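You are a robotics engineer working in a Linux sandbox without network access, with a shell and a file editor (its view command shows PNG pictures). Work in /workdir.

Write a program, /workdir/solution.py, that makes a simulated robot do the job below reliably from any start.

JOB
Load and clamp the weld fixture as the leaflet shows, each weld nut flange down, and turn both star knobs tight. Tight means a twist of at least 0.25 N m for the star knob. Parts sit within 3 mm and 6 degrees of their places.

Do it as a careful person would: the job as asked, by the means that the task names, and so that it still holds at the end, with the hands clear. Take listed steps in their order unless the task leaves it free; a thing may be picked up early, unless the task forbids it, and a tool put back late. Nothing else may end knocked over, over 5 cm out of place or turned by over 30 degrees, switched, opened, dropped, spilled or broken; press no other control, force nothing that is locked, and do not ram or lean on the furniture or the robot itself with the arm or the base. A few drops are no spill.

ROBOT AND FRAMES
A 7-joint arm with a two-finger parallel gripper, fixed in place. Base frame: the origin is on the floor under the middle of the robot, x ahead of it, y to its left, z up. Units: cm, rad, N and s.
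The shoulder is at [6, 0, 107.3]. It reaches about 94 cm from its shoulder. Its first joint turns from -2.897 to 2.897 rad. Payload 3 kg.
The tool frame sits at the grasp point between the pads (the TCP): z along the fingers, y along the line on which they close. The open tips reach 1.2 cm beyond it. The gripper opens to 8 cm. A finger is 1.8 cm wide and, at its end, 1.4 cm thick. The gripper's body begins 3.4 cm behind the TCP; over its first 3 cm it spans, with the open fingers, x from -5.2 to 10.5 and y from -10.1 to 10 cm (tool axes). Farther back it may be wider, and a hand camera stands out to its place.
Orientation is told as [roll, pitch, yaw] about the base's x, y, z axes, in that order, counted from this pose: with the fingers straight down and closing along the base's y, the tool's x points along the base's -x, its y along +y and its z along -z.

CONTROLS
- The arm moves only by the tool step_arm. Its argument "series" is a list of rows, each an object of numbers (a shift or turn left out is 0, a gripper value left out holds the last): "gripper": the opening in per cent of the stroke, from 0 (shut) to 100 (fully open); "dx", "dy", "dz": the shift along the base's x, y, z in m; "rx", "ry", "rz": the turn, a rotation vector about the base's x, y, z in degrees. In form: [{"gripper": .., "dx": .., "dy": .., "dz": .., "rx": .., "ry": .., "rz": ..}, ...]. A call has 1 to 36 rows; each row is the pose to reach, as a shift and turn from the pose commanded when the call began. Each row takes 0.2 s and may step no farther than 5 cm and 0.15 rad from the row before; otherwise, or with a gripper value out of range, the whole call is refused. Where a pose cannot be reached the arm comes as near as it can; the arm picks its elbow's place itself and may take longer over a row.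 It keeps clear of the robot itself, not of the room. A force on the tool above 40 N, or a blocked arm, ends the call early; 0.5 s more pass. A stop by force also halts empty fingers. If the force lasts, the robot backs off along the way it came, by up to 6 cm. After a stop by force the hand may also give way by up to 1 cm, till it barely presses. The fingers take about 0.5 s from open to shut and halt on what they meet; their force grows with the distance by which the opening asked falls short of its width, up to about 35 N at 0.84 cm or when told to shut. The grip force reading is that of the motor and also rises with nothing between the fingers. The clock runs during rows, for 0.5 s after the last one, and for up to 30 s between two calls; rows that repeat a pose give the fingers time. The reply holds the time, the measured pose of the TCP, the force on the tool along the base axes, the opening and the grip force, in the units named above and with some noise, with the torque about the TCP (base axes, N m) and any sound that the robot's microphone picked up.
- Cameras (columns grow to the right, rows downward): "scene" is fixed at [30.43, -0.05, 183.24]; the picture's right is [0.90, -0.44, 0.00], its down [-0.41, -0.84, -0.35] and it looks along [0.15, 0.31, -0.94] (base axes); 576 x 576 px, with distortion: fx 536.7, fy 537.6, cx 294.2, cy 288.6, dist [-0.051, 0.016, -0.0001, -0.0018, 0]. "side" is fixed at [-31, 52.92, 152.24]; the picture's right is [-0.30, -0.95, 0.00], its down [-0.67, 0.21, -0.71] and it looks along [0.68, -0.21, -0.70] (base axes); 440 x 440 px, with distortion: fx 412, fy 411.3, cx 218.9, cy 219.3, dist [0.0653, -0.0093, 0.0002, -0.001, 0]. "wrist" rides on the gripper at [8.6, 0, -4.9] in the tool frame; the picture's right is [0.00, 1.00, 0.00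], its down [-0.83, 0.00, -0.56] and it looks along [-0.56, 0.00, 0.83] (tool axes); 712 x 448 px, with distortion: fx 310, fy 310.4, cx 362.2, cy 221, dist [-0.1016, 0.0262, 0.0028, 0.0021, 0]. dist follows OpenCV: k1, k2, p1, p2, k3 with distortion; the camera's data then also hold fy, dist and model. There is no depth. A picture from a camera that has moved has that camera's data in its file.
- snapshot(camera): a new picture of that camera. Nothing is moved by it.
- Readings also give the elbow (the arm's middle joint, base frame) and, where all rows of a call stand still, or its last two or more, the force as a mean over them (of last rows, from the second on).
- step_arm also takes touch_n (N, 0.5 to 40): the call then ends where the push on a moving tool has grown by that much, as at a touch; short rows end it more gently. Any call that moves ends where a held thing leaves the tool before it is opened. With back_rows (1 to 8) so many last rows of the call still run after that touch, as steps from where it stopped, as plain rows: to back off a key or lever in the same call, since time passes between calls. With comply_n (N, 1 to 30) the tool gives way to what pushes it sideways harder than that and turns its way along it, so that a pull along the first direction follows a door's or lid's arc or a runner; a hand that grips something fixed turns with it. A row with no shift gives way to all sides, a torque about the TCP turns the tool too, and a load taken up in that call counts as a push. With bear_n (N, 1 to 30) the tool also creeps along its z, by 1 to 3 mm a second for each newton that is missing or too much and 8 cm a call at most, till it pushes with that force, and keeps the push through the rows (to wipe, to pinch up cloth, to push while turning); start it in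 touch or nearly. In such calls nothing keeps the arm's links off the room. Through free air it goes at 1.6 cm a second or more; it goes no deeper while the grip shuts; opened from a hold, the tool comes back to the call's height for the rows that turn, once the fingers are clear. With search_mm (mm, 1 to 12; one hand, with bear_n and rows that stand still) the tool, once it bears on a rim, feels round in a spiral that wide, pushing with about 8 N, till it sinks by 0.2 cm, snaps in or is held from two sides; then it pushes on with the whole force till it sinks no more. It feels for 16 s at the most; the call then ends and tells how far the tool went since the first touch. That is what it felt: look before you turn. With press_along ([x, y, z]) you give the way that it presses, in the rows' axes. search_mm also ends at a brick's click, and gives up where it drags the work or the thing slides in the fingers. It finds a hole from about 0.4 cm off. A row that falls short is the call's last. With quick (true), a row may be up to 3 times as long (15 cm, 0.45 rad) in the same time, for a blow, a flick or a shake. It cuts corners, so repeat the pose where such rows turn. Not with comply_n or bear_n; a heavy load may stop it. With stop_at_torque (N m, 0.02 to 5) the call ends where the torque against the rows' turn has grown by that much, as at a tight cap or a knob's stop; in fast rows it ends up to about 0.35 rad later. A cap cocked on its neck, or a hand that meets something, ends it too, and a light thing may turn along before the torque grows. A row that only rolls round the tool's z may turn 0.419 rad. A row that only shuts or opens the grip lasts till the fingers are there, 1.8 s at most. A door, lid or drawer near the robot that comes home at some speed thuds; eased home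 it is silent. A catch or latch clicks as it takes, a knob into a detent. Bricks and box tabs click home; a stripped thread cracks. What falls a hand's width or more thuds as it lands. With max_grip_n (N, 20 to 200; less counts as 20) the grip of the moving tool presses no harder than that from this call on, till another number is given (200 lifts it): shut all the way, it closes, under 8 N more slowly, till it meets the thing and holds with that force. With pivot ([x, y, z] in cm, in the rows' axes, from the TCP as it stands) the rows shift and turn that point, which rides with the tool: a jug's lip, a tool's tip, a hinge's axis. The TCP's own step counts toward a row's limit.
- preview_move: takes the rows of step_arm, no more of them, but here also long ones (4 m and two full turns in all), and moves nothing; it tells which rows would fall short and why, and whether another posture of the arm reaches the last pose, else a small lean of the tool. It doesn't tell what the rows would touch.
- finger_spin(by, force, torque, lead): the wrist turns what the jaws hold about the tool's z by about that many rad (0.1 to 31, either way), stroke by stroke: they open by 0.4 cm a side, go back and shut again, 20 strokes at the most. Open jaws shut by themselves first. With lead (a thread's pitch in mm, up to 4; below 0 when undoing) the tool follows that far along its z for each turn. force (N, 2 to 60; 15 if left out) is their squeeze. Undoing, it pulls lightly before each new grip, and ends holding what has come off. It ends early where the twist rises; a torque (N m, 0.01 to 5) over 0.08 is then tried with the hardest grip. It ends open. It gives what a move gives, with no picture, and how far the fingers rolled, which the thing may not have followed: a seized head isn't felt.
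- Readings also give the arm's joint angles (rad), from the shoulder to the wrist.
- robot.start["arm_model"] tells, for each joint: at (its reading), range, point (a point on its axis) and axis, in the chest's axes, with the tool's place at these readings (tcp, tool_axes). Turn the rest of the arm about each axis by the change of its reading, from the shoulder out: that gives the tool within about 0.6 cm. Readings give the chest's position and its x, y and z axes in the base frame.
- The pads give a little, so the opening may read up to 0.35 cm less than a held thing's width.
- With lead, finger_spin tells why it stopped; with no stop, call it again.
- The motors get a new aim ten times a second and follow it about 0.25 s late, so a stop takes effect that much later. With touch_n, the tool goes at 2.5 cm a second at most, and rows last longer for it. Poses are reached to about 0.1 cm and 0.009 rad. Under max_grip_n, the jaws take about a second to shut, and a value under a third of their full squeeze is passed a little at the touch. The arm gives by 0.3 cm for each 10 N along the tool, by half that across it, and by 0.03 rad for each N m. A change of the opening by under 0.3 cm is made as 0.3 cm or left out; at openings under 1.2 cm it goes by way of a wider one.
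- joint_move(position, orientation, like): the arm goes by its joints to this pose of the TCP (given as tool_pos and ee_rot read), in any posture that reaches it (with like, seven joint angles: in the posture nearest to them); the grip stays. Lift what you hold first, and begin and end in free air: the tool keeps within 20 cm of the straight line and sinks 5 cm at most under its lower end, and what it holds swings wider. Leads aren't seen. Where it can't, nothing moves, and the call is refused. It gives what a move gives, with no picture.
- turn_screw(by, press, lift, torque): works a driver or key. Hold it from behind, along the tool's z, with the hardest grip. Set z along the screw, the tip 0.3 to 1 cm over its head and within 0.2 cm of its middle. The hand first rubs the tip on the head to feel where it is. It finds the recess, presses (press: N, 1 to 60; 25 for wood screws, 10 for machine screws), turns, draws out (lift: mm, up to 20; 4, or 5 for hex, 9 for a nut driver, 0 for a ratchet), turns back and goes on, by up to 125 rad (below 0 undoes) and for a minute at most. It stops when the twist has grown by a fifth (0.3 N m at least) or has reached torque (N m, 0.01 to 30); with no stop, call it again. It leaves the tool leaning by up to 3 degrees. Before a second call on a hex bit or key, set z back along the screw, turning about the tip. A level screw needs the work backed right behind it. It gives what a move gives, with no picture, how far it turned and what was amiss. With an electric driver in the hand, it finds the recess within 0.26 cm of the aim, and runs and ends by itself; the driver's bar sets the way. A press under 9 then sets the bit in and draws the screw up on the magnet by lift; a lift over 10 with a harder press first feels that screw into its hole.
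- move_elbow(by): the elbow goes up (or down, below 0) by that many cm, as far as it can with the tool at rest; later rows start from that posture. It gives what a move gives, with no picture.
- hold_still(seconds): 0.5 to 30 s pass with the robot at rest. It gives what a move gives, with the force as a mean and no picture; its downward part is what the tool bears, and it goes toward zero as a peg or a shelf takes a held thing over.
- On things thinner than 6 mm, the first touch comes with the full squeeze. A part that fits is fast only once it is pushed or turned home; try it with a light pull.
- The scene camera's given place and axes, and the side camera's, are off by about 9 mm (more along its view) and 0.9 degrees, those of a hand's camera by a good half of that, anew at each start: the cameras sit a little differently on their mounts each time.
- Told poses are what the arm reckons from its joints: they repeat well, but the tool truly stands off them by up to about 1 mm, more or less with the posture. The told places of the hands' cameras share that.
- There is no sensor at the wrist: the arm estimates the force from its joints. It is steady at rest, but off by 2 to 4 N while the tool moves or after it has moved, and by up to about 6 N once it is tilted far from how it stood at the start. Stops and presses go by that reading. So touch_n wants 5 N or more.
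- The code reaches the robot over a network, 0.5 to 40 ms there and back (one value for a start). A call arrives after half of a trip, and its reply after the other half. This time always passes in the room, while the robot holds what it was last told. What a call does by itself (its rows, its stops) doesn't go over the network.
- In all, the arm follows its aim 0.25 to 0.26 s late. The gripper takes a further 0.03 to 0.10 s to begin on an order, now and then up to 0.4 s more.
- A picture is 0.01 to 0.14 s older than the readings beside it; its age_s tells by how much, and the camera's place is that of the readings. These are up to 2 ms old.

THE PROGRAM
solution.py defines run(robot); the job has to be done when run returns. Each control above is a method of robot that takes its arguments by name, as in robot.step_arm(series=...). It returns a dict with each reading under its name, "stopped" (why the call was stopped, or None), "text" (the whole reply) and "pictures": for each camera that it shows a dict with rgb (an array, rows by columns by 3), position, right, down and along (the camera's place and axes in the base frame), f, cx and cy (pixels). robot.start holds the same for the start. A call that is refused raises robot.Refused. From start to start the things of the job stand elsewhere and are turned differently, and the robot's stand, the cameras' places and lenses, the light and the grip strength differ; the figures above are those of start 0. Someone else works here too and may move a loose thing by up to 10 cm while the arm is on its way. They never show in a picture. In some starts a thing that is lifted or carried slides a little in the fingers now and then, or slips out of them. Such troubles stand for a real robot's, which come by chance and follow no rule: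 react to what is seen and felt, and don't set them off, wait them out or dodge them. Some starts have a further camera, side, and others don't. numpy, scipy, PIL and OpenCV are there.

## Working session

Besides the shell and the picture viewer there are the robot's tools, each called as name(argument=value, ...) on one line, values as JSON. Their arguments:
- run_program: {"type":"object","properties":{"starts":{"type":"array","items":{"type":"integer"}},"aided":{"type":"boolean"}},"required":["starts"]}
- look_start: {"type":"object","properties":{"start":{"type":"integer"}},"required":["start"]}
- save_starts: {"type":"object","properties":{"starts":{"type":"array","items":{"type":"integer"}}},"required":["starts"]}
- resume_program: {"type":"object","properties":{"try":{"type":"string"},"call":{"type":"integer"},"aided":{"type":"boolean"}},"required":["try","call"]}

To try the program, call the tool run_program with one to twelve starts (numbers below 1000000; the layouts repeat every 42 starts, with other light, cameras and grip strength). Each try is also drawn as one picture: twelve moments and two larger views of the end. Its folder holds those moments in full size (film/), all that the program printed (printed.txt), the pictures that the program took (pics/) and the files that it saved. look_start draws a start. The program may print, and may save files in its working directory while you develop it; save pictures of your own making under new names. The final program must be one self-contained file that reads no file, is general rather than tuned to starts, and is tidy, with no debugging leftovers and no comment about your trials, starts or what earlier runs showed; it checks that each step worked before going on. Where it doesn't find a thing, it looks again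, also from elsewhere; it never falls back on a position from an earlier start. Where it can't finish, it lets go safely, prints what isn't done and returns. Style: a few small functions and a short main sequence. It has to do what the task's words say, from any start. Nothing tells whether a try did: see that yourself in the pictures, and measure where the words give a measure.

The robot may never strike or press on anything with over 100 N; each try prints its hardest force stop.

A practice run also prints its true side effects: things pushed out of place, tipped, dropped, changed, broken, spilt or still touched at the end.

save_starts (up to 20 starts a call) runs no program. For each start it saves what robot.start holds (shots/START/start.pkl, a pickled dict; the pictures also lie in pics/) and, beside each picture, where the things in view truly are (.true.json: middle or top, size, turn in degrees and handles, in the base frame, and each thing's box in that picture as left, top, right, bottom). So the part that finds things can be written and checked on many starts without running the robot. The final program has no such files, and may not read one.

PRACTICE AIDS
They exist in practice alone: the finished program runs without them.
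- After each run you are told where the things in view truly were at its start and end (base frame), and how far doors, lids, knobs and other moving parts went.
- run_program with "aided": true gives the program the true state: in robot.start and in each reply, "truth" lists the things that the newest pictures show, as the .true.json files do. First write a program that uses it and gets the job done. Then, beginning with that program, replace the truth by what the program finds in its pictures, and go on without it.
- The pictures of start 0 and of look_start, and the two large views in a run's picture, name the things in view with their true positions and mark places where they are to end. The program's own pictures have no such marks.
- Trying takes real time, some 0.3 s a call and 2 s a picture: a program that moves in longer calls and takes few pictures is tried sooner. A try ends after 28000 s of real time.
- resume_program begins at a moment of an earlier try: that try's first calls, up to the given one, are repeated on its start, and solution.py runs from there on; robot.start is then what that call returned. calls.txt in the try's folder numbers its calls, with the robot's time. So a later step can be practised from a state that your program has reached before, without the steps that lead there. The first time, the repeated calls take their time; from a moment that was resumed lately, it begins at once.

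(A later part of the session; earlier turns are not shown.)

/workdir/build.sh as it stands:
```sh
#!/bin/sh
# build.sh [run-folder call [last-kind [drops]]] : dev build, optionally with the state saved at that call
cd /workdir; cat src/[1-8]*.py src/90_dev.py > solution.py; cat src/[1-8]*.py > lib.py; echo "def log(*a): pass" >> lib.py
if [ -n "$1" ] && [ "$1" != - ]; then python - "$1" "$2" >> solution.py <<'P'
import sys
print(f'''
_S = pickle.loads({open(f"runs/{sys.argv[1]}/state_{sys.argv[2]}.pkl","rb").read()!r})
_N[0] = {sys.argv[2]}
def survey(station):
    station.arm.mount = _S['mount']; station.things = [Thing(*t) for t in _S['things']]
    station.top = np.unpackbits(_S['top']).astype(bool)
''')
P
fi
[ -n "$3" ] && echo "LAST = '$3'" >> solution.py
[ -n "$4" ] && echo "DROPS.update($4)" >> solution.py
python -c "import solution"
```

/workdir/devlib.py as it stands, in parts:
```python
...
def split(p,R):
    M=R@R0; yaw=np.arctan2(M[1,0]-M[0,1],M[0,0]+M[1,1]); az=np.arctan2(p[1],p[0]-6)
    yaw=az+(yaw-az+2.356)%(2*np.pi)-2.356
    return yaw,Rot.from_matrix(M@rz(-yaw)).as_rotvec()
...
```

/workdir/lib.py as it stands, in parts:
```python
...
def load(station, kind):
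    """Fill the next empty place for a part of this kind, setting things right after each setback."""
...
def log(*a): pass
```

run_program(starts=[318,320,322,324,325,327,328,329])

```text
start 318: the program ran to its end; ended at 1113 s after 506 calls; force stops 1, the hardest at 40 N; side effects: none; picture: runs/046_start318/film.png
truly, at the start (base frame, cm): backing block middle [17.1, 48.8, 76.0], turned -165.0 degrees; hinge pillar middle [50.3, 19.6, 74.9], turned 135.0 degrees; door stay bracket middle [88.2, 9.0, 75.9], turned 14.0 degrees; pilot pin middle [50.3, 67.1, 76.5], turned 110.0 degrees; hinge doubler middle [34.4, 43.0, 74.7], turned 105.0 degrees; angle cleat middle [81.8, 16.2, 75.2], turned -125.0 degrees; clamp strap middle [76.0, 8.3, 74.6], turned -135.0 degrees; pilot pin middle [28.1, 37.8, 76.5], turned -117.0 degrees; hinge doubler middle [25.1, 46.0, 74.7], turned 24.0 degrees; angle cleat middle [67.1, -10.5, 75.2], turned 39.0 degrees; clamp strap middle [83.1, -12.9, 74.6], turned 88.0 degrees; weld nut middle [44.7, 41.4, 74.5], turned 63.0 degrees; weld nut middle [55.2, 44.2, 74.5], turned 112.0 degrees; weld nut middle [51.1, 56.3, 74.5], turned -95.0 degrees; weld nut middle [39.5, 64.2, 74.5], turned 47.0 degrees; star knob middle [69.5, -1.0, 75.0], turned 89.0 degrees
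truly, at the end (base frame, cm): backing block middle [61.1, 25.8, 77.4], turned 135.0 degrees; hinge pillar middle [61.2, 25.8, 77.2], turned 135.0 degrees; door stay bracket middle [61.1, 25.9, 79.0], turned -45.0 degrees; pilot pin middle [68.5, 18.5, 78.3], turned 76.0 degrees; hinge doubler middle [57.1, 29.8, 77.8], turned 135.0 degrees; angle cleat middle [62.5, 19.0, 77.7], turned -45.0 degrees; clamp strap middle [54.3, 37.0, 78.8], turned -45.0 degrees; pilot pin middle [53.9, 33.0, 78.3], turned -102.0 degrees; hinge doubler middle [65.3, 21.8, 77.8], turned -45.0 degrees; angle cleat middle [54.3, 27.2, 77.7], turned -45.0 degrees; clamp strap middle [72.4, 18.9, 78.8], turned -45.0 degrees; weld nut middle [56.0, 31.0, 78.9], turned 75.0 degrees; weld nut middle [66.4, 20.7, 78.9], turned 75.0 degrees; weld nut middle [58.1, 28.9, 78.9], turned -165.0 degrees; weld nut middle [64.2, 22.7, 78.9], turned 15.0 degrees; star knob middle [55.1, 37.8, 80.4], turned 160.0 degrees
cleat: a move stopped in row 10: the held thing left the tool
The fixture is loaded and both knobs are tight.

start 320: the program ran to its end; ended at 928 s after 455 calls; force stops 0; side effects: none; picture: runs/046_start320/film.png
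truly, at the start (base frame, cm): backing block middle [64.9, 24.9, 76.0], turned -103.0 degrees; hinge pillar middle [39.4, -7.4, 74.9], turned -118.0 degrees; door stay bracket middle [42.2, -25.3, 75.9], turned -89.0 degrees; pilot pin middle [34.5, 24.2, 76.5], turned 12.0 degrees; hinge doubler middle [45.0, 11.9, 74.7], turned 0.0 degrees; angle cleat middle [46.9, -46.2, 75.2], turned -89.0 degrees; clamp strap middle [61.1, -52.5, 74.6], turned 75.0 degrees; pilot pin middle [65.1, -6.7, 76.4], turned 111.0 degrees; hinge doubler middle [53.3, 14.5, 74.7], turned 47.0 degrees; angle cleat middle [42.3, -37.6, 75.2], turned 151.0 degrees; clamp strap middle [51.3, -59.1, 74.6], turned -60.0 degrees; weld nut middle [55.8, 24.6, 74.5], turned -78.0 degrees; weld nut middle [67.4, -1.4, 74.5], turned 122.0 degrees; weld nut middle [41.8, 20.1, 74.5], turned 29.0 degrees; weld nut middle [36.8, 15.8, 74.5], turned -167.0 degrees; star knob middle [48.6, -39.8, 75.0], turned 66.0 degrees
truly, at the end (base frame, cm): backing block middle [56.4, -10.0, 77.4], turned -90.0 degrees; hinge pillar middle [56.4, -9.9, 77.2], turned -90.0 degrees; door stay bracket middle [56.4, -10.1, 79.0], turned -90.0 degrees; pilot pin middle [56.5, -20.2, 78.3], turned -46.0 degrees; hinge doubler middle [56.5, -15.8, 77.8], turned -90.0 degrees; angle cleat middle [52.6, -4.2, 77.7], turned -90.0 degrees; clamp strap middle [59.5, 2.8, 78.8], turned -90.0 degrees; pilot pin middle [56.5, 0.4, 78.3], turned 41.0 degrees; hinge doubler middle [56.4, -4.2, 77.8], turned 90.0 degrees; angle cleat middle [52.6, -15.7, 77.7], turned -90.0 degrees; clamp strap middle [59.6, -22.8, 78.8], turned -90.0 degrees; weld nut middle [56.5, -14.3, 78.9], turned -89.0 degrees; weld nut middle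 [56.6, -17.3, 78.9], turned 30.0 degrees; weld nut middle [56.5, -2.6, 78.9], turned -30.0 degrees; weld nut middle [56.5, -5.7, 78.9], turned 151.0 degrees; star knob middle [60.7, -22.8, 80.4], turned 108.0 degrees
pillar: the pillar is not where it was
The fixture is loaded and both knobs are tight.

start 322: the program ran to its end; ended at 1016 s after 474 calls; force stops 0; side effects: none; picture: runs/046_start322/film.png
truly, at the start (base frame, cm): backing block middle [16.8, 64.6, 76.0], turned -34.0 degrees; hinge pillar middle [35.5, 34.4, 74.9], turned -41.0 degrees; door stay bracket middle [63.1, 31.4, 75.9], turned -112.0 degrees; pilot pin middle [42.3, 64.6, 76.5], turned -58.0 degrees; hinge doubler middle [28.5, 61.8, 74.7], turned -159.0 degrees; angle cleat middle [60.0, 49.4, 75.2], turned -76.0 degrees; clamp strap middle [81.6, 19.8, 74.6], turned -178.0 degrees; pilot pin middle [3.7, 63.3, 76.5], turned 137.0 degrees; hinge doubler middle [10.8, 74.8, 74.7], turned -88.0 degrees; angle cleat middle [70.0, 23.6, 75.2], turned -102.0 degrees; clamp strap middle [68.4, 16.9, 74.6], turned -125.0 degrees; weld nut middle [27.9, 31.2, 74.5], turned -61.0 degrees; weld nut middle [19.7, 55.8, 74.5], turned -78.0 degrees; weld nut middle [25.0, 74.7, 74.5], turned -29.0 degrees; weld nut middle [29.9, 81.4, 74.5], turned 111.0 degrees; star knob middle [42.4, 38.3, 75.0], turned 123.0 degrees
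truly, at the end (base frame, cm): backing block middle [47.0, 47.1, 77.4], turned -45.0 degrees; hinge pillar middle [47.0, 47.0, 77.2], turned -45.0 degrees; door stay bracket middle [47.0, 47.1, 79.0], turned -45.0 degrees; pilot pin middle [39.8, 54.3, 78.3], turned -176.0 degrees; hinge doubler middle [42.9, 51.2, 77.8], turned 135.0 degrees; angle cleat middle [48.4, 40.1, 77.7], turned -45.0 degrees; clamp strap middle [58.2, 40.1, 78.8], turned -45.0 degrees; pilot pin middle [54.3, 39.7, 78.3], turned 106.0 degrees; hinge doubler middle [51.1, 42.9, 77.8], turned -45.0 degrees; angle cleat middle [40.2, 48.4, 77.7], turned -45.0 degrees; clamp strap middle [40.2, 58.2, 78.8], turned -45.0 degrees; weld nut middle [43.9, 50.0, 78.9], turned -46.0 degrees; weld nut middle [41.9, 52.2, 78.9], turned -105.0 degrees; weld nut middle [50.0, 43.9, 78.9], turned -45.0 degrees; weld nut middle [52.2, 41.9, 78.9], turned 75.0 degrees; star knob middle [59.0, 40.9, 80.4], turned 160.0 degrees
nut: the nut doesn't sit in its place
The fixture is loaded and both knobs are tight.

start 324: the program ran to its end; ended at 956 s after 461 calls; force stops 0; side effects: none; picture: runs/046_start324/film.png
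truly, at the start (base frame, cm): backing block middle [32.3, 57.2, 76.0], turned 49.0 degrees; hinge pillar middle [43.8, 24.1, 74.9], turned -39.0 degrees; door stay bracket middle [74.7, 18.2, 75.9], turned -112.0 degrees; pilot pin middle [27.4, 46.4, 76.5], turned -26.0 degrees; hinge doubler middle [34.6, 49.4, 74.7], turned 40.0 degrees; angle cleat middle [62.3, 4.0, 75.2], turned 11.0 degrees; clamp strap middle [78.9, 26.0, 74.6], turned 119.0 degrees; pilot pin middle [51.1, 68.1, 76.5], turned 171.0 degrees; hinge doubler middle [14.7, 59.0, 74.7], turned -72.0 degrees; angle cleat middle [88.6, 14.1, 75.2], turned -125.0 degrees; clamp strap middle [81.9, 3.3, 74.6], turned 26.0 degrees; weld nut middle [31.2, 75.9, 74.5], turned 134.0 degrees; weld nut middle [45.4, 73.3, 74.5], turned 11.0 degrees; weld nut middle [40.3, 40.3, 74.5], turned -67.0 degrees; weld nut middle [21.1, 47.4, 74.5], turned -118.0 degrees; star knob middle [55.9, 7.8, 75.0], turned -175.0 degrees
truly, at the end (base frame, cm): backing block middle [57.7, 36.4, 77.4], turned -45.0 degrees; hinge pillar middle [57.6, 36.4, 77.2], turned -45.0 degrees; door stay bracket middle [57.6, 36.4, 79.0], turned -45.0 degrees; pilot pin middle [50.4, 43.7, 78.3], turned -12.0 degrees; hinge doubler middle [53.5, 40.5, 77.8], turned -45.0 degrees; angle cleat middle [50.8, 37.7, 77.7], turned -45.0 degrees; clamp strap middle [50.7, 47.6, 78.8], turned -45.0 degrees; pilot pin middle [64.9, 29.1, 78.3], turned 138.0 degrees; hinge doubler middle [61.7, 32.3, 77.8], turned -45.0 degrees; angle cleat middle [59.0, 29.5, 77.7], turned -45.0 degrees; clamp strap middle [68.8, 29.5, 78.8], turned -45.0 degrees; weld nut middle [62.8, 31.2, 78.9], turned 135.0 degrees; weld nut middle [60.7,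 33.4, 78.9], turned 15.0 degrees; weld nut middle [52.5, 41.5, 78.9], turned -166.0 degrees; weld nut middle [54.6, 39.4, 78.9], turned -165.0 degrees; star knob middle [51.5, 48.4, 80.4], turned -82.0 degrees
nut: a move stopped in row 9: the held thing left the tool
The fixture is loaded and both knobs are tight.

start 325: the program ran to its end; ended at 1179 s after 542 calls; force stops 0; side effects: none; picture: runs/046_start325/film.png
truly, at the start (base frame, cm): backing block middle [41.8, 29.6, 76.0], turned 98.0 degrees; hinge pillar middle [35.3, 1.1, 74.9], turned 85.0 degrees; door stay bracket middle [40.6, -28.5, 75.9], turned -158.0 degrees; pilot pin middle [55.0, 22.6, 76.5], turned 137.0 degrees; hinge doubler middle [44.1, 23.2, 74.7], turned 8.0 degrees; angle cleat middle [62.5, -40.4, 75.2], turned 56.0 degrees; clamp strap middle [52.3, -31.5, 74.6], turned -114.0 degrees; pilot pin middle [60.9, 5.9, 76.5], turned 173.0 degrees; hinge doubler middle [32.1, 34.2, 74.7], turned -19.0 degrees; angle cleat middle [70.1, -26.9, 75.2], turned 176.0 degrees; clamp strap middle [56.6, -14.2, 74.6], turned -116.0 degrees; weld nut middle [41.4, 45.7, 74.5], turned 153.0 degrees; weld nut middle [60.2, 44.1, 74.5], turned 17.0 degrees; weld nut middle [35.2, 25.4, 74.5], turned -29.0 degrees; weld nut middle [41.7, 37.9, 74.5], turned -158.0 degrees; star knob middle [59.0, -22.2, 75.0], turned 32.0 degrees
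truly, at the end (base frame, cm): backing block middle [51.4, 5.0, 77.4], turned 90.0 degrees; hinge pillar middle [51.4, 5.0, 77.2], turned -90.0 degrees; door stay bracket middle [51.4, 5.1, 79.0], turned -90.0 degrees; pilot pin middle [51.5, 15.3, 78.3], turned 108.0 degrees; hinge doubler middle [51.5, -0.7, 77.8], turned -90.0 degrees; angle cleat middle [47.5, -0.8, 77.7], turned -89.0 degrees; clamp strap middle [54.6, -7.7, 78.8], turned -90.0 degrees; pilot pin middle [51.5, -5.3, 78.3], turned 171.0 degrees; hinge doubler middle [51.4, 10.9, 77.8], turned -90.0 degrees; angle cleat middle [47.6, 10.8, 77.7], turned -90.0 degrees; clamp strap middle [54.5, 17.9, 78.8], turned -90.0 degrees; weld nut middle [51.5, -2.2, 78.9], turned 91.0 degrees; weld nut middle [51.5, 0.8, 78.9], turned -30.0 degrees; weld nut middle [51.4, 12.4, 78.9], turned -90.0 degrees; weld nut middle [51.5, 9.4, 78.9], turned 151.0 degrees; star knob middle [55.7, 17.8, 80.4], turned 129.0 degrees
pillar: the way down to the pillar is blocked
doubler: a move stopped in row 4: the held thing left the tool
doubler: the doubler didn't come up
knob: the knob didn't come up
The fixture is loaded and both knobs are tight.

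start 327: the program ran to its end; ended at 1061 s after 478 calls; force stops 0; side effects: none; picture: runs/046_start327/film.png
truly, at the start (base frame, cm): backing block middle [37.6, 50.0, 76.0], turned -59.0 degrees; hinge pillar middle [44.2, 11.6, 74.9], turned -89.0 degrees; door stay bracket middle [67.8, 21.6, 75.9], turned 175.0 degrees; pilot pin middle [69.1, 48.6, 76.5], turned 65.0 degrees; hinge doubler middle [39.8, 33.4, 74.7], turned -37.0 degrees; angle cleat middle [78.1, -5.9, 75.2], turned -88.0 degrees; clamp strap middle [77.8, -20.5, 74.6], turned 92.0 degrees; pilot pin middle [38.9, 42.8, 76.5], turned 44.0 degrees; hinge doubler middle [68.5, 37.6, 74.7], turned 89.0 degrees; angle cleat middle [46.6, -23.0, 75.2], turned 39.0 degrees; clamp strap middle [63.8, -3.4, 74.6], turned 85.0 degrees; weld nut middle [54.9, 61.6, 74.5], turned -75.0 degrees; weld nut middle [47.9, 37.2, 74.5], turned -127.0 degrees; weld nut middle [43.2, 67.2, 74.5], turned 172.0 degrees; weld nut middle [56.8, 70.7, 74.5], turned -75.0 degrees; star knob middle [36.8, -16.6, 75.0], turned -115.0 degrees
truly, at the end (base frame, cm): backing block middle [56.4, 19.9, 77.4], turned -90.0 degrees; hinge pillar middle [56.4, 20.0, 77.2], turned -90.0 degrees; door stay bracket middle [56.4, 19.9, 79.0], turned -90.0 degrees; pilot pin middle [56.5, 9.7, 78.3], turned 6.0 degrees; hinge doubler middle [56.4, 25.9, 77.8], turned -90.0 degrees; angle cleat middle [52.6, 25.8, 77.7], turned -90.0 degrees; clamp strap middle [59.6, 7.2, 78.8], turned -90.0 degrees; pilot pin middle [56.5, 30.3, 78.3], turned 53.0 degrees; hinge doubler middle [56.4, 14.1, 77.8], turned 90.0 degrees; angle cleat middle [52.5, 14.1, 77.7], turned -90.0 degrees; clamp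 strap middle [59.6, 32.7, 78.8], turned -90.0 degrees; weld nut middle [56.5, 24.3, 78.9], turned -90.0 degrees; weld nut middle [56.5, 27.4, 78.9], turned -150.0 degrees; weld nut middle [56.5, 15.7, 78.9], turned 150.0 degrees; weld nut middle [56.5, 12.7, 78.9], turned -150.0 degrees; star knob middle [60.7, 7.2, 80.4], turned -113.0 degrees
doubler: the doubler didn't come up
The fixture is loaded and both knobs are tight.

start 328: the program ran to its end; ended at 1013 s after 457 calls; force stops 0; side effects: none; picture: runs/046_start328/film.png
truly, at the start (base frame, cm): backing block middle [13.5, 66.2, 76.0], turned 2.0 degrees; hinge pillar middle [27.0, 37.3, 74.9], turned 132.0 degrees; door stay bracket middle [58.8, 8.2, 75.9], turned -42.0 degrees; pilot pin middle [37.0, 70.9, 76.5], turned 150.0 degrees; hinge doubler middle [9.8, 41.3, 74.7], turned -119.0 degrees; angle cleat middle [61.8, 16.3, 75.2], turned -74.0 degrees; clamp strap middle [72.9, 20.3, 74.6], turned 171.0 degrees; pilot pin middle [36.4, 77.9, 76.5], turned 128.0 degrees; hinge doubler middle [9.5, 58.4, 74.7], turned -78.0 degrees; angle cleat middle [53.6, 18.4, 75.2], turned -30.0 degrees; clamp strap middle [31.2, 21.5, 74.6], turned -149.0 degrees; weld nut middle [4.8, 47.5, 74.5], turned 100.0 degrees; weld nut middle [20.6, 65.7, 74.5], turned -154.0 degrees; weld nut middle [23.6, 70.5, 74.5], turned 42.0 degrees; weld nut middle [20.2, 31.6, 74.5], turned -169.0 degrees; star knob middle [48.5, 14.6, 75.0], turned 68.0 degrees
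truly, at the end (base frame, cm): backing block middle [40.0, 39.9, 77.4], turned -45.0 degrees; hinge pillar middle [40.0, 39.9, 77.2], turned 135.0 degrees; door stay bracket middle [40.0, 39.8, 79.0], turned -45.0 degrees; pilot pin middle [32.7, 47.2, 78.3], turned 146.0 degrees; hinge doubler middle [35.8, 44.1, 77.8], turned 135.0 degrees; angle cleat middle [41.4, 33.1, 77.7], turned -45.0 degrees; clamp strap middle [51.1, 33.0, 78.8], turned -45.0 degrees; pilot pin middle [47.3, 32.6, 78.3], turned 58.0 degrees; hinge doubler middle [44.0, 35.9, 77.8], turned -45.0 degrees; angle cleat middle [33.1, 41.3, 77.7], turned -45.0 degrees; clamp strap middle [32.9, 51.2, 78.8], turned -45.0 degrees; weld nut middle [42.9, 36.9, 78.9], turned 75.0 degrees; weld nut middle [45.2, 34.8, 78.9], turned 135.0 degrees; weld nut middle [36.9, 43.0, 78.9], turned 75.0 degrees; weld nut middle [34.8, 45.1, 78.9], turned -165.0 degrees; star knob middle [33.9, 52.0, 80.4], turned -6.0 degrees
pillar: a move stopped in row 16: the held thing left the tool
The fixture is loaded and both knobs are tight.

start 329: the program ran to its end; ended at 998 s after 479 calls; force stops 0; side effects: none; picture: runs/046_start329/film.png
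truly, at the start (base frame, cm): backing block middle [31.5, 64.9, 76.0], turned -96.0 degrees; hinge pillar middle [42.3, 35.0, 74.9], turned -47.0 degrees; door stay bracket middle [61.1, 11.4, 75.9], turned -154.0 degrees; pilot pin middle [44.4, 43.5, 76.5], turned -3.0 degrees; hinge doubler middle [20.2, 55.1, 74.7], turned 178.0 degrees; angle cleat middle [61.9, 28.0, 75.2], turned 170.0 degrees; clamp strap middle [73.9, 16.9, 74.6], turned 133.0 degrees; pilot pin middle [22.9, 63.0, 76.5], turned 165.0 degrees; hinge doubler middle [7.4, 65.9, 74.7], turned 27.0 degrees; angle cleat middle [87.1, 24.0, 75.2], turned -60.0 degrees; clamp strap middle [75.0, 5.4, 74.6], turned 115.0 degrees; weld nut middle [16.3, 68.2, 74.5], turned -46.0 degrees; weld nut middle [50.6, 65.8, 74.5], turned 108.0 degrees; weld nut middle [20.2, 82.7, 74.5], turned -178.0 degrees; weld nut middle [35.3, 68.7, 74.5], turned -126.0 degrees; star knob middle [68.4, 32.8, 75.0], turned -98.0 degrees
truly, at the end (base frame, cm): backing block middle [54.1, 47.0, 77.4], turned -45.0 degrees; hinge pillar middle [54.1, 47.1, 77.2], turned -45.0 degrees; door stay bracket middle [54.1, 47.1, 79.0], turned -45.0 degrees; pilot pin middle [46.8, 54.3, 78.3], turned 26.0 degrees; hinge doubler middle [50.0, 51.2, 77.8], turned 135.0 degrees; angle cleat middle [47.1, 48.4, 77.7], turned -45.0 degrees; clamp strap middle [47.2, 58.2, 78.8], turned -45.0 degrees; pilot pin middle [61.4, 39.8, 78.3], turned 135.0 degrees; hinge doubler middle [58.2, 43.0, 77.8], turned -45.0 degrees; angle cleat middle [55.4, 40.1, 77.7], turned -45.0 degrees; clamp strap middle [65.3, 40.1, 78.8], turned -45.0 degrees; weld nut middle [49.0, 52.2, 78.9], turned -105.0 degrees; weld nut middle [51.0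, 50.0, 78.9], turned 76.0 degrees; weld nut middle [59.2, 41.9, 78.9], turned 135.0 degrees; weld nut middle [57.1, 43.9, 78.9], turned -165.0 degrees; star knob middle [48.0, 59.0, 80.4], turned -119.0 degrees
The fixture is loaded and both knobs are tight.
```

```bash
cd /workdir && cp final_c.py solution.py; for d in runs/046_start*; do echo $d $(grep ' snug ' $d/log.txt | cut -d' ' -f3-); done
```

```text
runs/046_start318 [0.65 0.90 1.07] 3.31 [0.70 0.77 0.95] 3.35
runs/046_start320 [0.63 0.63 0.54] 3.43 [0.36 0.35 0.33] 3.68 [0.55 0.45 0.59] 3.77
runs/046_start322 [0.69 1.06 0.90] 3.35 [0.74 0.74 0.96] 3.35
runs/046_start324 [0.64 0.62 0.94] 3.31 [0.52 1.05 1.00] 3.33
runs/046_start325 [0.89 0.66 0.94] 3.35 [0.66 0.88 0.73] 3.33
runs/046_start327 [0.76 0.81 1.13] 3.38 [0.78 0.98 0.70] 3.38
runs/046_start328 [0.72 0.75 0.91] 3.33 [0.49 0.66 0.74] 3.33
runs/046_start329 [0.59 0.44 0.51] 3.68 [0.29 0.25 0.44] 3.35 [0.88 0.35 0.53] 3.70
```

```bash
cd /workdir && python - <<'E'
import glob,pickle,numpy as np
for f in sorted(glob.glob('runs/0[34][0-9]_start*/calls.pkl')):
    try: C=pickle.load(open(f,'rb'))
    except Exception: continue
    S=[o for n,name,k,o in C if 'stop_at_torque' in k]
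    if not S: continue
    full=[o['gripper_force'] for n,name,k,o in C if k.get('max_grip_n')==200 and k['series'][0].get('gripper')==0 and o['gripper_width']>1]
    print(f[5:-10],'%.0f/%.0f'%(np.median([o['gripper_force'] for o in S]),np.median(full) if full else 0),len(S),'%.2f'%max(o['gripper_width'] for o in S),end=' | ')
print()
for s in (320,329):
    C=pickle.load(open(f'runs/046_start{s}/calls.pkl','rb')); k0=0
    for i,(n,name,k,o) in enumerate(C):
        if 'stop_at_torque' in k:
            k0+=1
            if o['stopped'] or o['gripper_width']>3.4:
                p=C[i-1][3]
                print(s,k0,'before w %.2f tz %+.2f'%(p['gripper_width'],p['ft_torque'][2]),'turn %.0f'%((np.degrees(p['ee_rot'][2]-o['ee_rot'][2])+30)%360-30),'w %.2f tz %+.2f F %.0f'%(o['gripper_width'],o['ft_torque'][2],o['gripper_force']),(o['stopped'] or '')[:34])
E
```

```text
031_start46 24/20 40 3.31 | 035_start100 33/33 40 3.32 | 035_start101 28/36 41 3.33 | 035_start102 25/20 40 3.33 | 035_start103 27/35 40 3.33 | 035_start104 24/20 41 3.33 | 035_start105 30/30 40 3.31 | 035_start106 29/38 40 3.30 | 035_start107 27/35 40 3.30 | 035_start108 23/18 40 3.33 | 035_start109 27/39 40 3.33 | 035_start110 33/33 40 3.32 | 036_start131 25/20 41 3.32 | 036_start135 28/42 40 3.33 | 036_start140 30/34 41 3.32 | 036_start146 28/36 40 3.33 | 036_start153 28/28 40 3.33 | 036_start160 29/29 40 3.31 | 046_start318 30/30 40 3.31 | 046_start320 22/22 41 3.43 | 046_start322 27/40 40 3.31 | 046_start324 33/33 40 3.31 | 046_start325 29/36 40 3.30 | 046_start327 28/41 40 3.32 | 046_start328 29/29 40 3.30 | 046_start329 27/40 41 3.34 | 
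320 19 before w 3.31 tz -0.14 turn 27 w 3.31 tz -0.47 F 22 stopped in row 5: the torque grew 
320 20 before w 3.32 tz -0.16 turn 6 w 3.32 tz -0.48 F 22 stopped in row 3: the torque grew 
320 39 before w 3.32 tz -0.18 turn 22 w 3.34 tz -0.31 F 23 stopped in row 4: the torque grew 
320 40 before w 3.34 tz -0.07 turn 11 w 3.34 tz -0.26 F 22 stopped in row 3: the torque grew 
320 41 before w 3.70 tz +0.04 turn 51 w 3.43 tz -0.04 F 22 stopped in row 9: the torque grew 
329 19 before w 3.32 tz -0.11 turn 30 w 3.32 tz -0.41 F 25 stopped in row 5: the torque grew 
329 20 before w 3.32 tz -0.03 turn 10 w 3.33 tz -0.22 F 23 stopped in row 3: the torque grew 
329 39 before w 3.30 tz -0.28 turn 21 w 3.30 tz -0.33 F 27 stopped in row 4: the torque grew 
329 40 before w 3.31 tz -0.27 turn 11 w 3.30 tz -0.71 F 28 stopped in row 3: the torque grew 
329 41 before w 3.31 tz +0.29 turn 5 w 3.34 tz -0.42 F 23 stopped in row 3: the torque grew 
```

```bash
cd /workdir && python - <<'E'
import pickle
C=pickle.load(open('runs/046_start318/calls.pkl','rb'))
for i,(n,name,k,o) in enumerate(C):
    if o.get('stopped') and 'limit' in o['stopped']:
        print(n,{a:b for a,b in k.items() if a!='series'},len(k['series']),k['series'][0].get('gripper'),o['tool_pos'],o['wrist_force'],o['gripper_width'],o['stopped'][:90]); N=n
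import re
for l in open('runs/046_start318/log.txt'):
    if N-7<=int(l.split('/')[0])<=N+4: print(l[:150].rstrip())
E
./build.sh
```

```text
91 {'bear_n': 10, 'search_mm': 4} 3 None [56.98, 29.98, 79.91] [-1.6, 0.4, -1.5] 4.14 stopped in row 3: the force on the tool passed its limit at 40 N (the readings are from af
86/25 grip 4.16 4.16 29.40
89/26 inhand [0.03 0.02 0.04] 0.76 [0.03 0.02 0.04] -0.14 0.77 [0.03 0.00 1.04]
89/26 fixture [-0.08 0.05 -0.02] room 0.25
90/26 insert [0.05 0.05 1.39] 4.14 stopped in row 18: the force on the tool changed by as much as was ask
91/26 search [0.07 -0.02 1.10] 4.14 181.80 stopped in row 3: the force on the tool passed its limit at
92/26 search [0.16 -0.02 0.03] 4.14 184.60 stopped in row 3: it sank and bears again, or is held from t
95/27 check [-0.05 0.03 0.09] [-0.10 0.05 -0.11] 0.78
95/27 ===== doubler t 186.40 q [0.54 0.48 -0.01 2.05 -0.01 0.61 -1.83]
```

run_program(starts=[108,104])

```text
start 108: the program ran to its end; ended at 1063 s after 476 calls; force stops 0; side effects: none; picture: runs/047_start108/film.png
truly, at the start (base frame, cm): backing block middle [17.1, 48.8, 76.0], turned -165.0 degrees; hinge pillar middle [50.3, 19.6, 74.9], turned 135.0 degrees; door stay bracket middle [88.2, 9.0, 75.9], turned 14.0 degrees; pilot pin middle [50.3, 67.1, 76.5], turned 110.0 degrees; hinge doubler middle [34.4, 43.0, 74.7], turned 105.0 degrees; angle cleat middle [81.8, 16.2, 75.2], turned -125.0 degrees; clamp strap middle [76.0, 8.3, 74.6], turned -135.0 degrees; pilot pin middle [28.1, 37.8, 76.5], turned -117.0 degrees; hinge doubler middle [25.1, 46.0, 74.7], turned 24.0 degrees; angle cleat middle [67.1, -10.5, 75.2], turned 39.0 degrees; clamp strap middle [83.1, -12.9, 74.6], turned 88.0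 degrees; weld nut middle [44.7, 41.4, 74.5], turned 63.0 degrees; weld nut middle [55.2, 44.2, 74.5], turned 112.0 degrees; weld nut middle [51.1, 56.3, 74.5], turned -95.0 degrees; weld nut middle [39.5, 64.2, 74.5], turned 47.0 degrees; star knob middle [69.5, -1.0, 75.0], turned 89.0 degrees
truly, at the end (base frame, cm): backing block middle [61.1, 25.8, 77.4], turned 135.0 degrees; hinge pillar middle [61.1, 25.8, 77.2], turned 135.0 degrees; door stay bracket middle [61.0, 25.9, 79.0], turned -45.0 degrees; pilot pin middle [68.4, 18.5, 78.3], turned 81.0 degrees; hinge doubler middle [57.0, 29.9, 77.8], turned 135.0 degrees; angle cleat middle [62.5, 19.0, 77.7], turned -44.0 degrees; clamp strap middle [54.3, 37.0, 78.8], turned -45.0 degrees; pilot pin middle [53.8, 33.1, 78.3], turned -105.0 degrees; hinge doubler middle [65.2, 21.7, 77.8], turned -45.0 degrees; angle cleat middle [54.3, 27.2, 77.7], turned -45.0 degrees; clamp strap middle [72.4, 18.8, 78.8], turned -45.0 degrees; weld nut middle [56.0, 31.0, 78.9], turned 75.0 degrees; weld nut middle [66.3, 20.7, 78.9], turned 75.0 degrees; weld nut middle [58.1, 28.8, 78.9], turned -165.0 degrees; weld nut middle [64.2, 22.8, 78.9], turned 16.0 degrees; star knob middle [55.1, 37.8, 80.4], turned 159.0 degrees
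The fixture is loaded and both knobs are tight.

start 104: the program ran to its end; ended at 989 s after 449 calls; force stops 0; side effects: none; picture: runs/047_start104/film.png
truly, at the start (base frame, cm): backing block middle [26.1, 65.2, 76.0], turned 53.0 degrees; hinge pillar middle [34.1, 43.5, 74.9], turned -43.0 degrees; door stay bracket middle [70.0, 28.3, 75.9], turned 178.0 degrees; pilot pin middle [21.1, 42.5, 76.5], turned 94.0 degrees; hinge doubler middle [34.8, 76.7, 74.7], turned -138.0 degrees; angle cleat middle [57.2, 31.3, 75.2], turned -31.0 degrees; clamp strap middle [61.0, 52.4, 74.6], turned 48.0 degrees; pilot pin middle [14.8, 79.6, 76.5], turned -138.0 degrees; hinge doubler middle [2.6, 63.1, 74.7], turned -46.0 degrees; angle cleat middle [68.0, 1.9, 75.2], turned 125.0 degrees; clamp strap middle [55.5, 19.1, 74.6], turned 37.0 degrees; weld nut middle [16.0, 67.9, 74.5], turned 78.0 degrees; weld nut middle [22.5, 74.6, 74.5], turned 95.0 degrees; weld nut middle [26.7, 40.3, 74.5], turned 33.0 degrees; weld nut middle [24.1, 58.4, 74.5], turned 26.0 degrees; star knob middle [39.1, 26.5, 75.0], turned -57.0 degrees
truly, at the end (base frame, cm): backing block middle [47.0, 47.0, 77.4], turned -45.0 degrees; hinge pillar middle [47.0, 47.1, 77.2], turned -45.0 degrees; door stay bracket middle [47.0, 47.1, 79.0], turned -45.0 degrees; pilot pin middle [39.7, 54.3, 78.3], turned 111.0 degrees; hinge doubler middle [51.1, 43.0, 77.8], turned 135.0 degrees; angle cleat middle [48.4, 40.1, 77.7], turned -45.0 degrees; clamp strap middle [58.2, 40.2, 78.8], turned -45.0 degrees; pilot pin middle [54.3, 39.8, 78.3], turned -173.0 degrees; hinge doubler middle [42.9, 51.1, 77.8], turned -45.0 degrees; angle cleat middle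 [40.2, 48.3, 77.7], turned -44.0 degrees; clamp strap middle [40.0, 58.2, 78.8], turned -46.0 degrees; weld nut middle [52.1, 41.9, 78.9], turned 15.0 degrees; weld nut middle [50.0, 44.0, 78.9], turned 75.0 degrees; weld nut middle [44.0, 50.1, 78.9], turned 15.0 degrees; weld nut middle [41.8, 52.2, 78.9], turned 16.0 degrees; star knob middle [40.9, 59.0, 80.4], turned -5.0 degrees
The fixture is loaded and both knobs are tight.
```

```bash
cd /workdir && cp final_c.py solution.py; for d in runs/047_start*; do echo $d $(grep -c ' stroke ' $d/log.txt) $(grep ' snug ' $d/log.txt | cut -d' ' -f3-); done
```

```text
runs/047_start104 40 [0.60 0.77 0.66] 3.46 [0.68 0.70 0.61] 3.66
runs/047_start108 40 [0.69 0.87 0.70] 3.50 [0.83 0.71 0.83] 3.38
```

```bash
cd /workdir && md5sum solution.py final_c.py && wc -l solution.py && python -c "import ast;ast.parse(open('solution.py').read());print('ok')" && grep -n "open(\|truth\|log(" solution.py | head -20; free -g
```

```text
d068b9fa1099b723d48d9a3fc10ec3d2  solution.py
d068b9fa1099b723d48d9a3fc10ec3d2  final_c.py
1515 solution.py
ok
313:        r, g, b = np.moveaxis(np.log(cv2.GaussianBlur(self.rgb.astype(np.float32), (0, 0), 1) + 6), 2, 0)
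               total        used        free      shared  buff/cache   available
Mem:               3           0           3           0           0           3
Swap:              0           0           0
```

```bash
cd /workdir && cat meas2.py | head -80; cat chk.py; ls
```

```text
import numpy as np,glob,json,cv2,solution as S
D={297:"43.5 43.5 77.4 -45 43.5 43.5 77.2 -45 43.5 43.5 79.0 -45 50.7 36.2 78.3 0 39.4 47.6 77.8 135 36.7 44.8 77.7 -45 54.6 36.5 78.8 -43 36.2 50.8 78.3 0 47.5 39.4 77.8 -46 44.8 36.7 77.7 -45 36.6 54.6 78.8 -45 38.3 48.6 78.9 0 40.4 46.5 78.9 0 46.5 40.4 78.9 0 48.6 38.4 78.9 0 55.5 37.4 80.4 0",
300:"50.6 29.3 77.4 -45 50.5 29.3 77.2 -45 50.6 29.3 79.0 -45 57.8 22.1 78.3 0 46.4 33.5 77.8 134 51.8 22.5 77.7 -45 43.7 40.6 78.8 -45 43.3 36.6 78.3 0 54.6 25.3 77.8 -45 43.7 30.7 77.7 -45 61.7 22.4 78.8 -44 53.6 26.4 78.9 0 45.3 34.5 78.9 0 55.7 24.2 78.9 0 47.5 32.4 78.9 0 44.5 41.4 80.4 0",
302:"39.9 47.1 77.4 -45 39.9 47.1 77.2 135 39.9 47.0 79.0 -45 47.2 39.8 78.3 0 44.1 42.8 77.8 -45 41.2 40.2 77.7 -45 51.2 40.1 78.8 -45 32.7 54.4 78.3 0 35.8 51.2 77.8 -45 33.1 48.4 77.7 -45 33.1 58.2 78.8 -45 34.8 52.1 78.9 0 43.0 44.0 78.9 0 45.1 41.9 78.9 0 36.9 50.1 78.9 0 33.9 59.0 80.4 0",
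305:"32.8 47.0 77.4 -45 32.8 47.0 77.2 135 32.7 47.0 79.0 -45 40.1 39.7 78.3 0 36.9 42.9 77.8 135 34.2 40.1 77.7 -46 44.0 40.1 78.8 -45 25.6 54.3 78.3 0 28.7 51.1 77.8 -45 26.0 48.4 77.7 -45 26.0 58.1 78.8 -43 35.9 44.0 78.9 0 38.0 41.8 78.9 0 29.8 50.0 78.9 0 27.7 52.1 78.9 0 26.8 59.0 80.4 0",
307:"66.6 0.0 77.4 90 66.5 0.0 77.2 -90 66.6 0.1 79.0 -90 66.5 -10.3 78.3 0 66.5 5.8 77.8 90 62.6 -5.8 77.7 -90 69.6 12.8 78.8 -90 66.5 10.3 78.3 0 66.6 -5.7 77.8 90 62.5 5.8 77.7 -90 69.5 -12.7 78.8 -90 66.5 7.4 78.9 0 66.5 -4.3 78.9 0 66.4 4.3 78.9 0 66.5 -7.3 78.9 0 70.7 12.8 80.4 0",
309:"50.6 29.3 77.4 -45 50.6 29.3 77.2 135 50.6 29.3 79.0 -45 43.3 36.6 78.3 0 46.4 33.5 77.8 135 43.6 30.7 77.7 -45 43.7 40.5 78.8 -45 57.9 22.0 78.3 0 54.6 25.2 77.8 135 51.9 22.4 77.7 -45 61.8 22.4 78.8 -45 55.7 24.2 78.9 0 45.4 34.5 78.9 0 53.6 26.3 78.9 0 47.5 32.4 78.9 0 44.5 41.4 80.4 0",
311:"36.4 43.5 77.4 -45 36.3 43.5 77.2 -45 36.4 43.4 79.0 -45 43.7 36.2 78.3 0 32.3 47.5 77.8 -45 37.8 36.6 77.7 -45 29.5 54.7 78.8 -45 29.1 50.8 78.3 0 40.6 39.4 77.8 135 29.5 44.8 77.7 -44 47.6 36.6 78.8 -45 33.4 46.5 78.9 0 31.3 48.6 78.9 0 39.5 40.4 78.9 0 41.6 38.3 78.9 0 30.3 55.5 80.4 0",
313:"39.9 39.9 77.4 -45 39.9 40.0 77.2 -45 39.9 40.0 79.0 -45 47.2 32.7 78.3 0 35.8 44.0 77.8 -45 33.1 41.2 77.7 -45 33.1 51.2 78.8 -45 32.6 47.2 78.3 0 44.0 35.9 77.8 135 41.4 33.1 77.7 -44 51.2 33.0 78.8 -45 43.0 36.9 78.9 0 34.8 45.1 78.9 0 45.1 34.7 78.9 0 36.9 43.0 78.9 0 33.9 52.0 80.4 0",
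315:"50.6 43.5 77.4 -45 50.6 43.4 77.2 135 50.5 43.5 79.0 -45 57.8 36.1 78.3 0 46.4 47.6 77.8 135 43.7 44.8 77.7 -45 61.8 36.5 78.8 -45 43.3 50.8 78.3 0 54.6 39.4 77.8 -45 51.9 36.6 77.7 -45 43.6 54.6 78.8 -45 53.6 40.5 78.9 0 45.4 48.7 78.9 0 47.5 46.6 78.9 0 55.7 38.3 78.9 0 44.5 55.5 80.4 0",
316:"40.0 40.0 77.4 -45 39.9 40.0 77.2 -45 40.0 39.9 79.0 -44 47.2 32.7 78.3 0 35.8 44.1 77.8 135 41.3 33.1 77.7 -45 51.2 33.1 78.8 -45 32.7 47.3 78.3 0 44.0 35.9 77.8 -45 33.0 41.3 77.7 -45 33.0 51.2 78.8 -45 34.8 45.1 78.9 0 36.9 43.0 78.9 0 45.1 34.7 78.9 0 43.0 36.9 78.9 0 33.9 52.0 80.4 0"}
K="block pillar bracket pin doubler cleat strap pin doubler cleat strap nut nut nut nut knob".split()
P=dict(block=[(0,0,77.35)],pillar=[(0,0,77.2)],bracket=[(0,0,78.95)],pin=[(10.3,0,78.28)],doubler=[(5.8,0,77.75)],cleat=[(5.8,-3.93,77.65)],strap=[(12.8,3.01,78.75)],nut=[(4.3,0,78.9),(7.3,0,78.9)],knob=[(12.8,4.2,80.4)])
def view(p):
    j=json.load(open(p[:-3]+'json')); j['rgb']=cv2.imread(p); return S.View(j,opening=5)
rows=[]
for s,t in D.items():
    A=np.array(t.split(),float).reshape(-1,4); a=np.radians(np.round(A[2,3]/45)*45); o=(A[3,:2]+A[7,:2])/2
    R=np.array([[np.cos(a),np.sin(a)],[-np.sin(a),np.cos(a)]]); w=y=0
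    for k,r in zip(K,A):
        q=R@(r[:2]-o); w=max(w,min(np.linalg.norm([abs(q[0])-p[0],q[1]-p[1],r[2]-p[2]]) for p in P[k]))
        if k not in('pin','nut','knob'):
            per=180 if k in('block','pillar','doubler') else 360
            y=max(y,abs((r[3]-np.degrees(a)+per/2)%per-per/2))
    d=f'runs/041_start{s}'; C=[l.split() for l in open(d+'/calls.txt') if l[0].isdigit()]
    sn=[int(c[0]) for c in C if c[-1]=='snapshot']; gaps=[(b-a_) for a_,b in zip(sn,sn[1:]) if b-a_>25]
    print(s,'worst offset %.1f mm, worst turn %.0f deg'%(10*w,y),'strokes ~',[g//4 for g in gaps],'tightening ends at call',sn[-1]-3)
    F=S.pose((*o,74),(0,0,a)); ps=sorted(glob.glob(d+'/pics/*wrist.png'))[-14:]; vs=[view(p) for p in ps]; row=[]
    for pt,rad in [((nx,0,4.9),2.1) for nx in(-7.3,-4.3,4.3,7.3)]+[((-12.8,4.2,6),4.5),((12.8,4.2,6),4.5)]:
        Q=S.apply(F,[pt])
        def cost(v):
            e=v.camera[:3,3]-Q[0]; u=v.project(Q)[0]; n=np.linalg.norm(e)
            return abs(n-13)+100*(not(v.shows(Q)[0] and 70<u[0]<640 and 50<u[1]<390))+10*abs(e[2]/n-0.72)+30*(u[1]>290)
        if rad>3:
            ids=[int(p.split('/')[-1][:3]) for p in ps]; i=[k for k in range(1,14) if ids[k]-ids[k-1]>40][0 if pt[0]<0 else -1]; v=vs[i]
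        else: v=min(vs,key=cost)
        u=v.project(Q)[0]; r=int(310*rad/np.linalg.norm(v.camera[:3,3]-Q[0]))
        row.append(cv2.resize(cv2.getRectSubPix(v.rgb,(2*r,2*r),tuple(u)),(140,140),interpolation=cv2.INTER_CUBIC))
    row=np.hstack(row); cv2.putText(row,str(s),(2,16),0,0.6,(0,255,255),2); rows.append(row)
cv2.imwrite('v/nuts.png',np.hstack([np.vstack(rows[:5]),np.zeros((700,20,3),np.uint8),np.vstack(rows[5:])]))
import sys,glob,cv2,numpy as np
run=sys.argv[1]
ims=[]
for d in sorted(glob.glob(f'runs/{run}_start*')):
    p=sorted(glob.glob(d+'/pics/*wrist.png'))[-1]
    im=cv2.imread(d+'/film.png')[600:1000,640:1280]
    im=cv2.imread(p)
    im=cv2.resize(im,(534,336),interpolation=cv2.INTER_AREA)
    cv2.putText(im,d.split('start')[1],(5,25),0,0.9,(0,255,255),2)
    ims.append(im)
while len(ims)%3: ims.append(np.zeros_like(ims[0]))
cv2.imwrite(f'v/end{run}.png',np.vstack([np.hstack(ims[i:i+3]) for i in range(0,len(ims),3)]))
a.txt
b.txt
build.sh
cal2.pkl
cam.py
case_pillar.pkl
chk.py
col.py
collect.py
data.py
dev.py
devlib.py
dims.py
ed.py
final.sh
final_a.py
final_b.py
final_c.py
fitfix.py
fitparts.py
fix.pkl
fix2.pkl
layouts.pkl
layouts.py
lib.py
meas.py
meas2.py
mont.py
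nuts.py
old
pics
probe_tail.py
rep.py
runs
shots
solution.py
src
start0
t1.py
t2.py
tcover.py
tfalse.py
tfind.py
tflip.py
tid.py
tin.py
tknob.py
tpin.py
tplan.py
tr.py
trest.py
tstrap.py
ttight.py
v
vis.py
```

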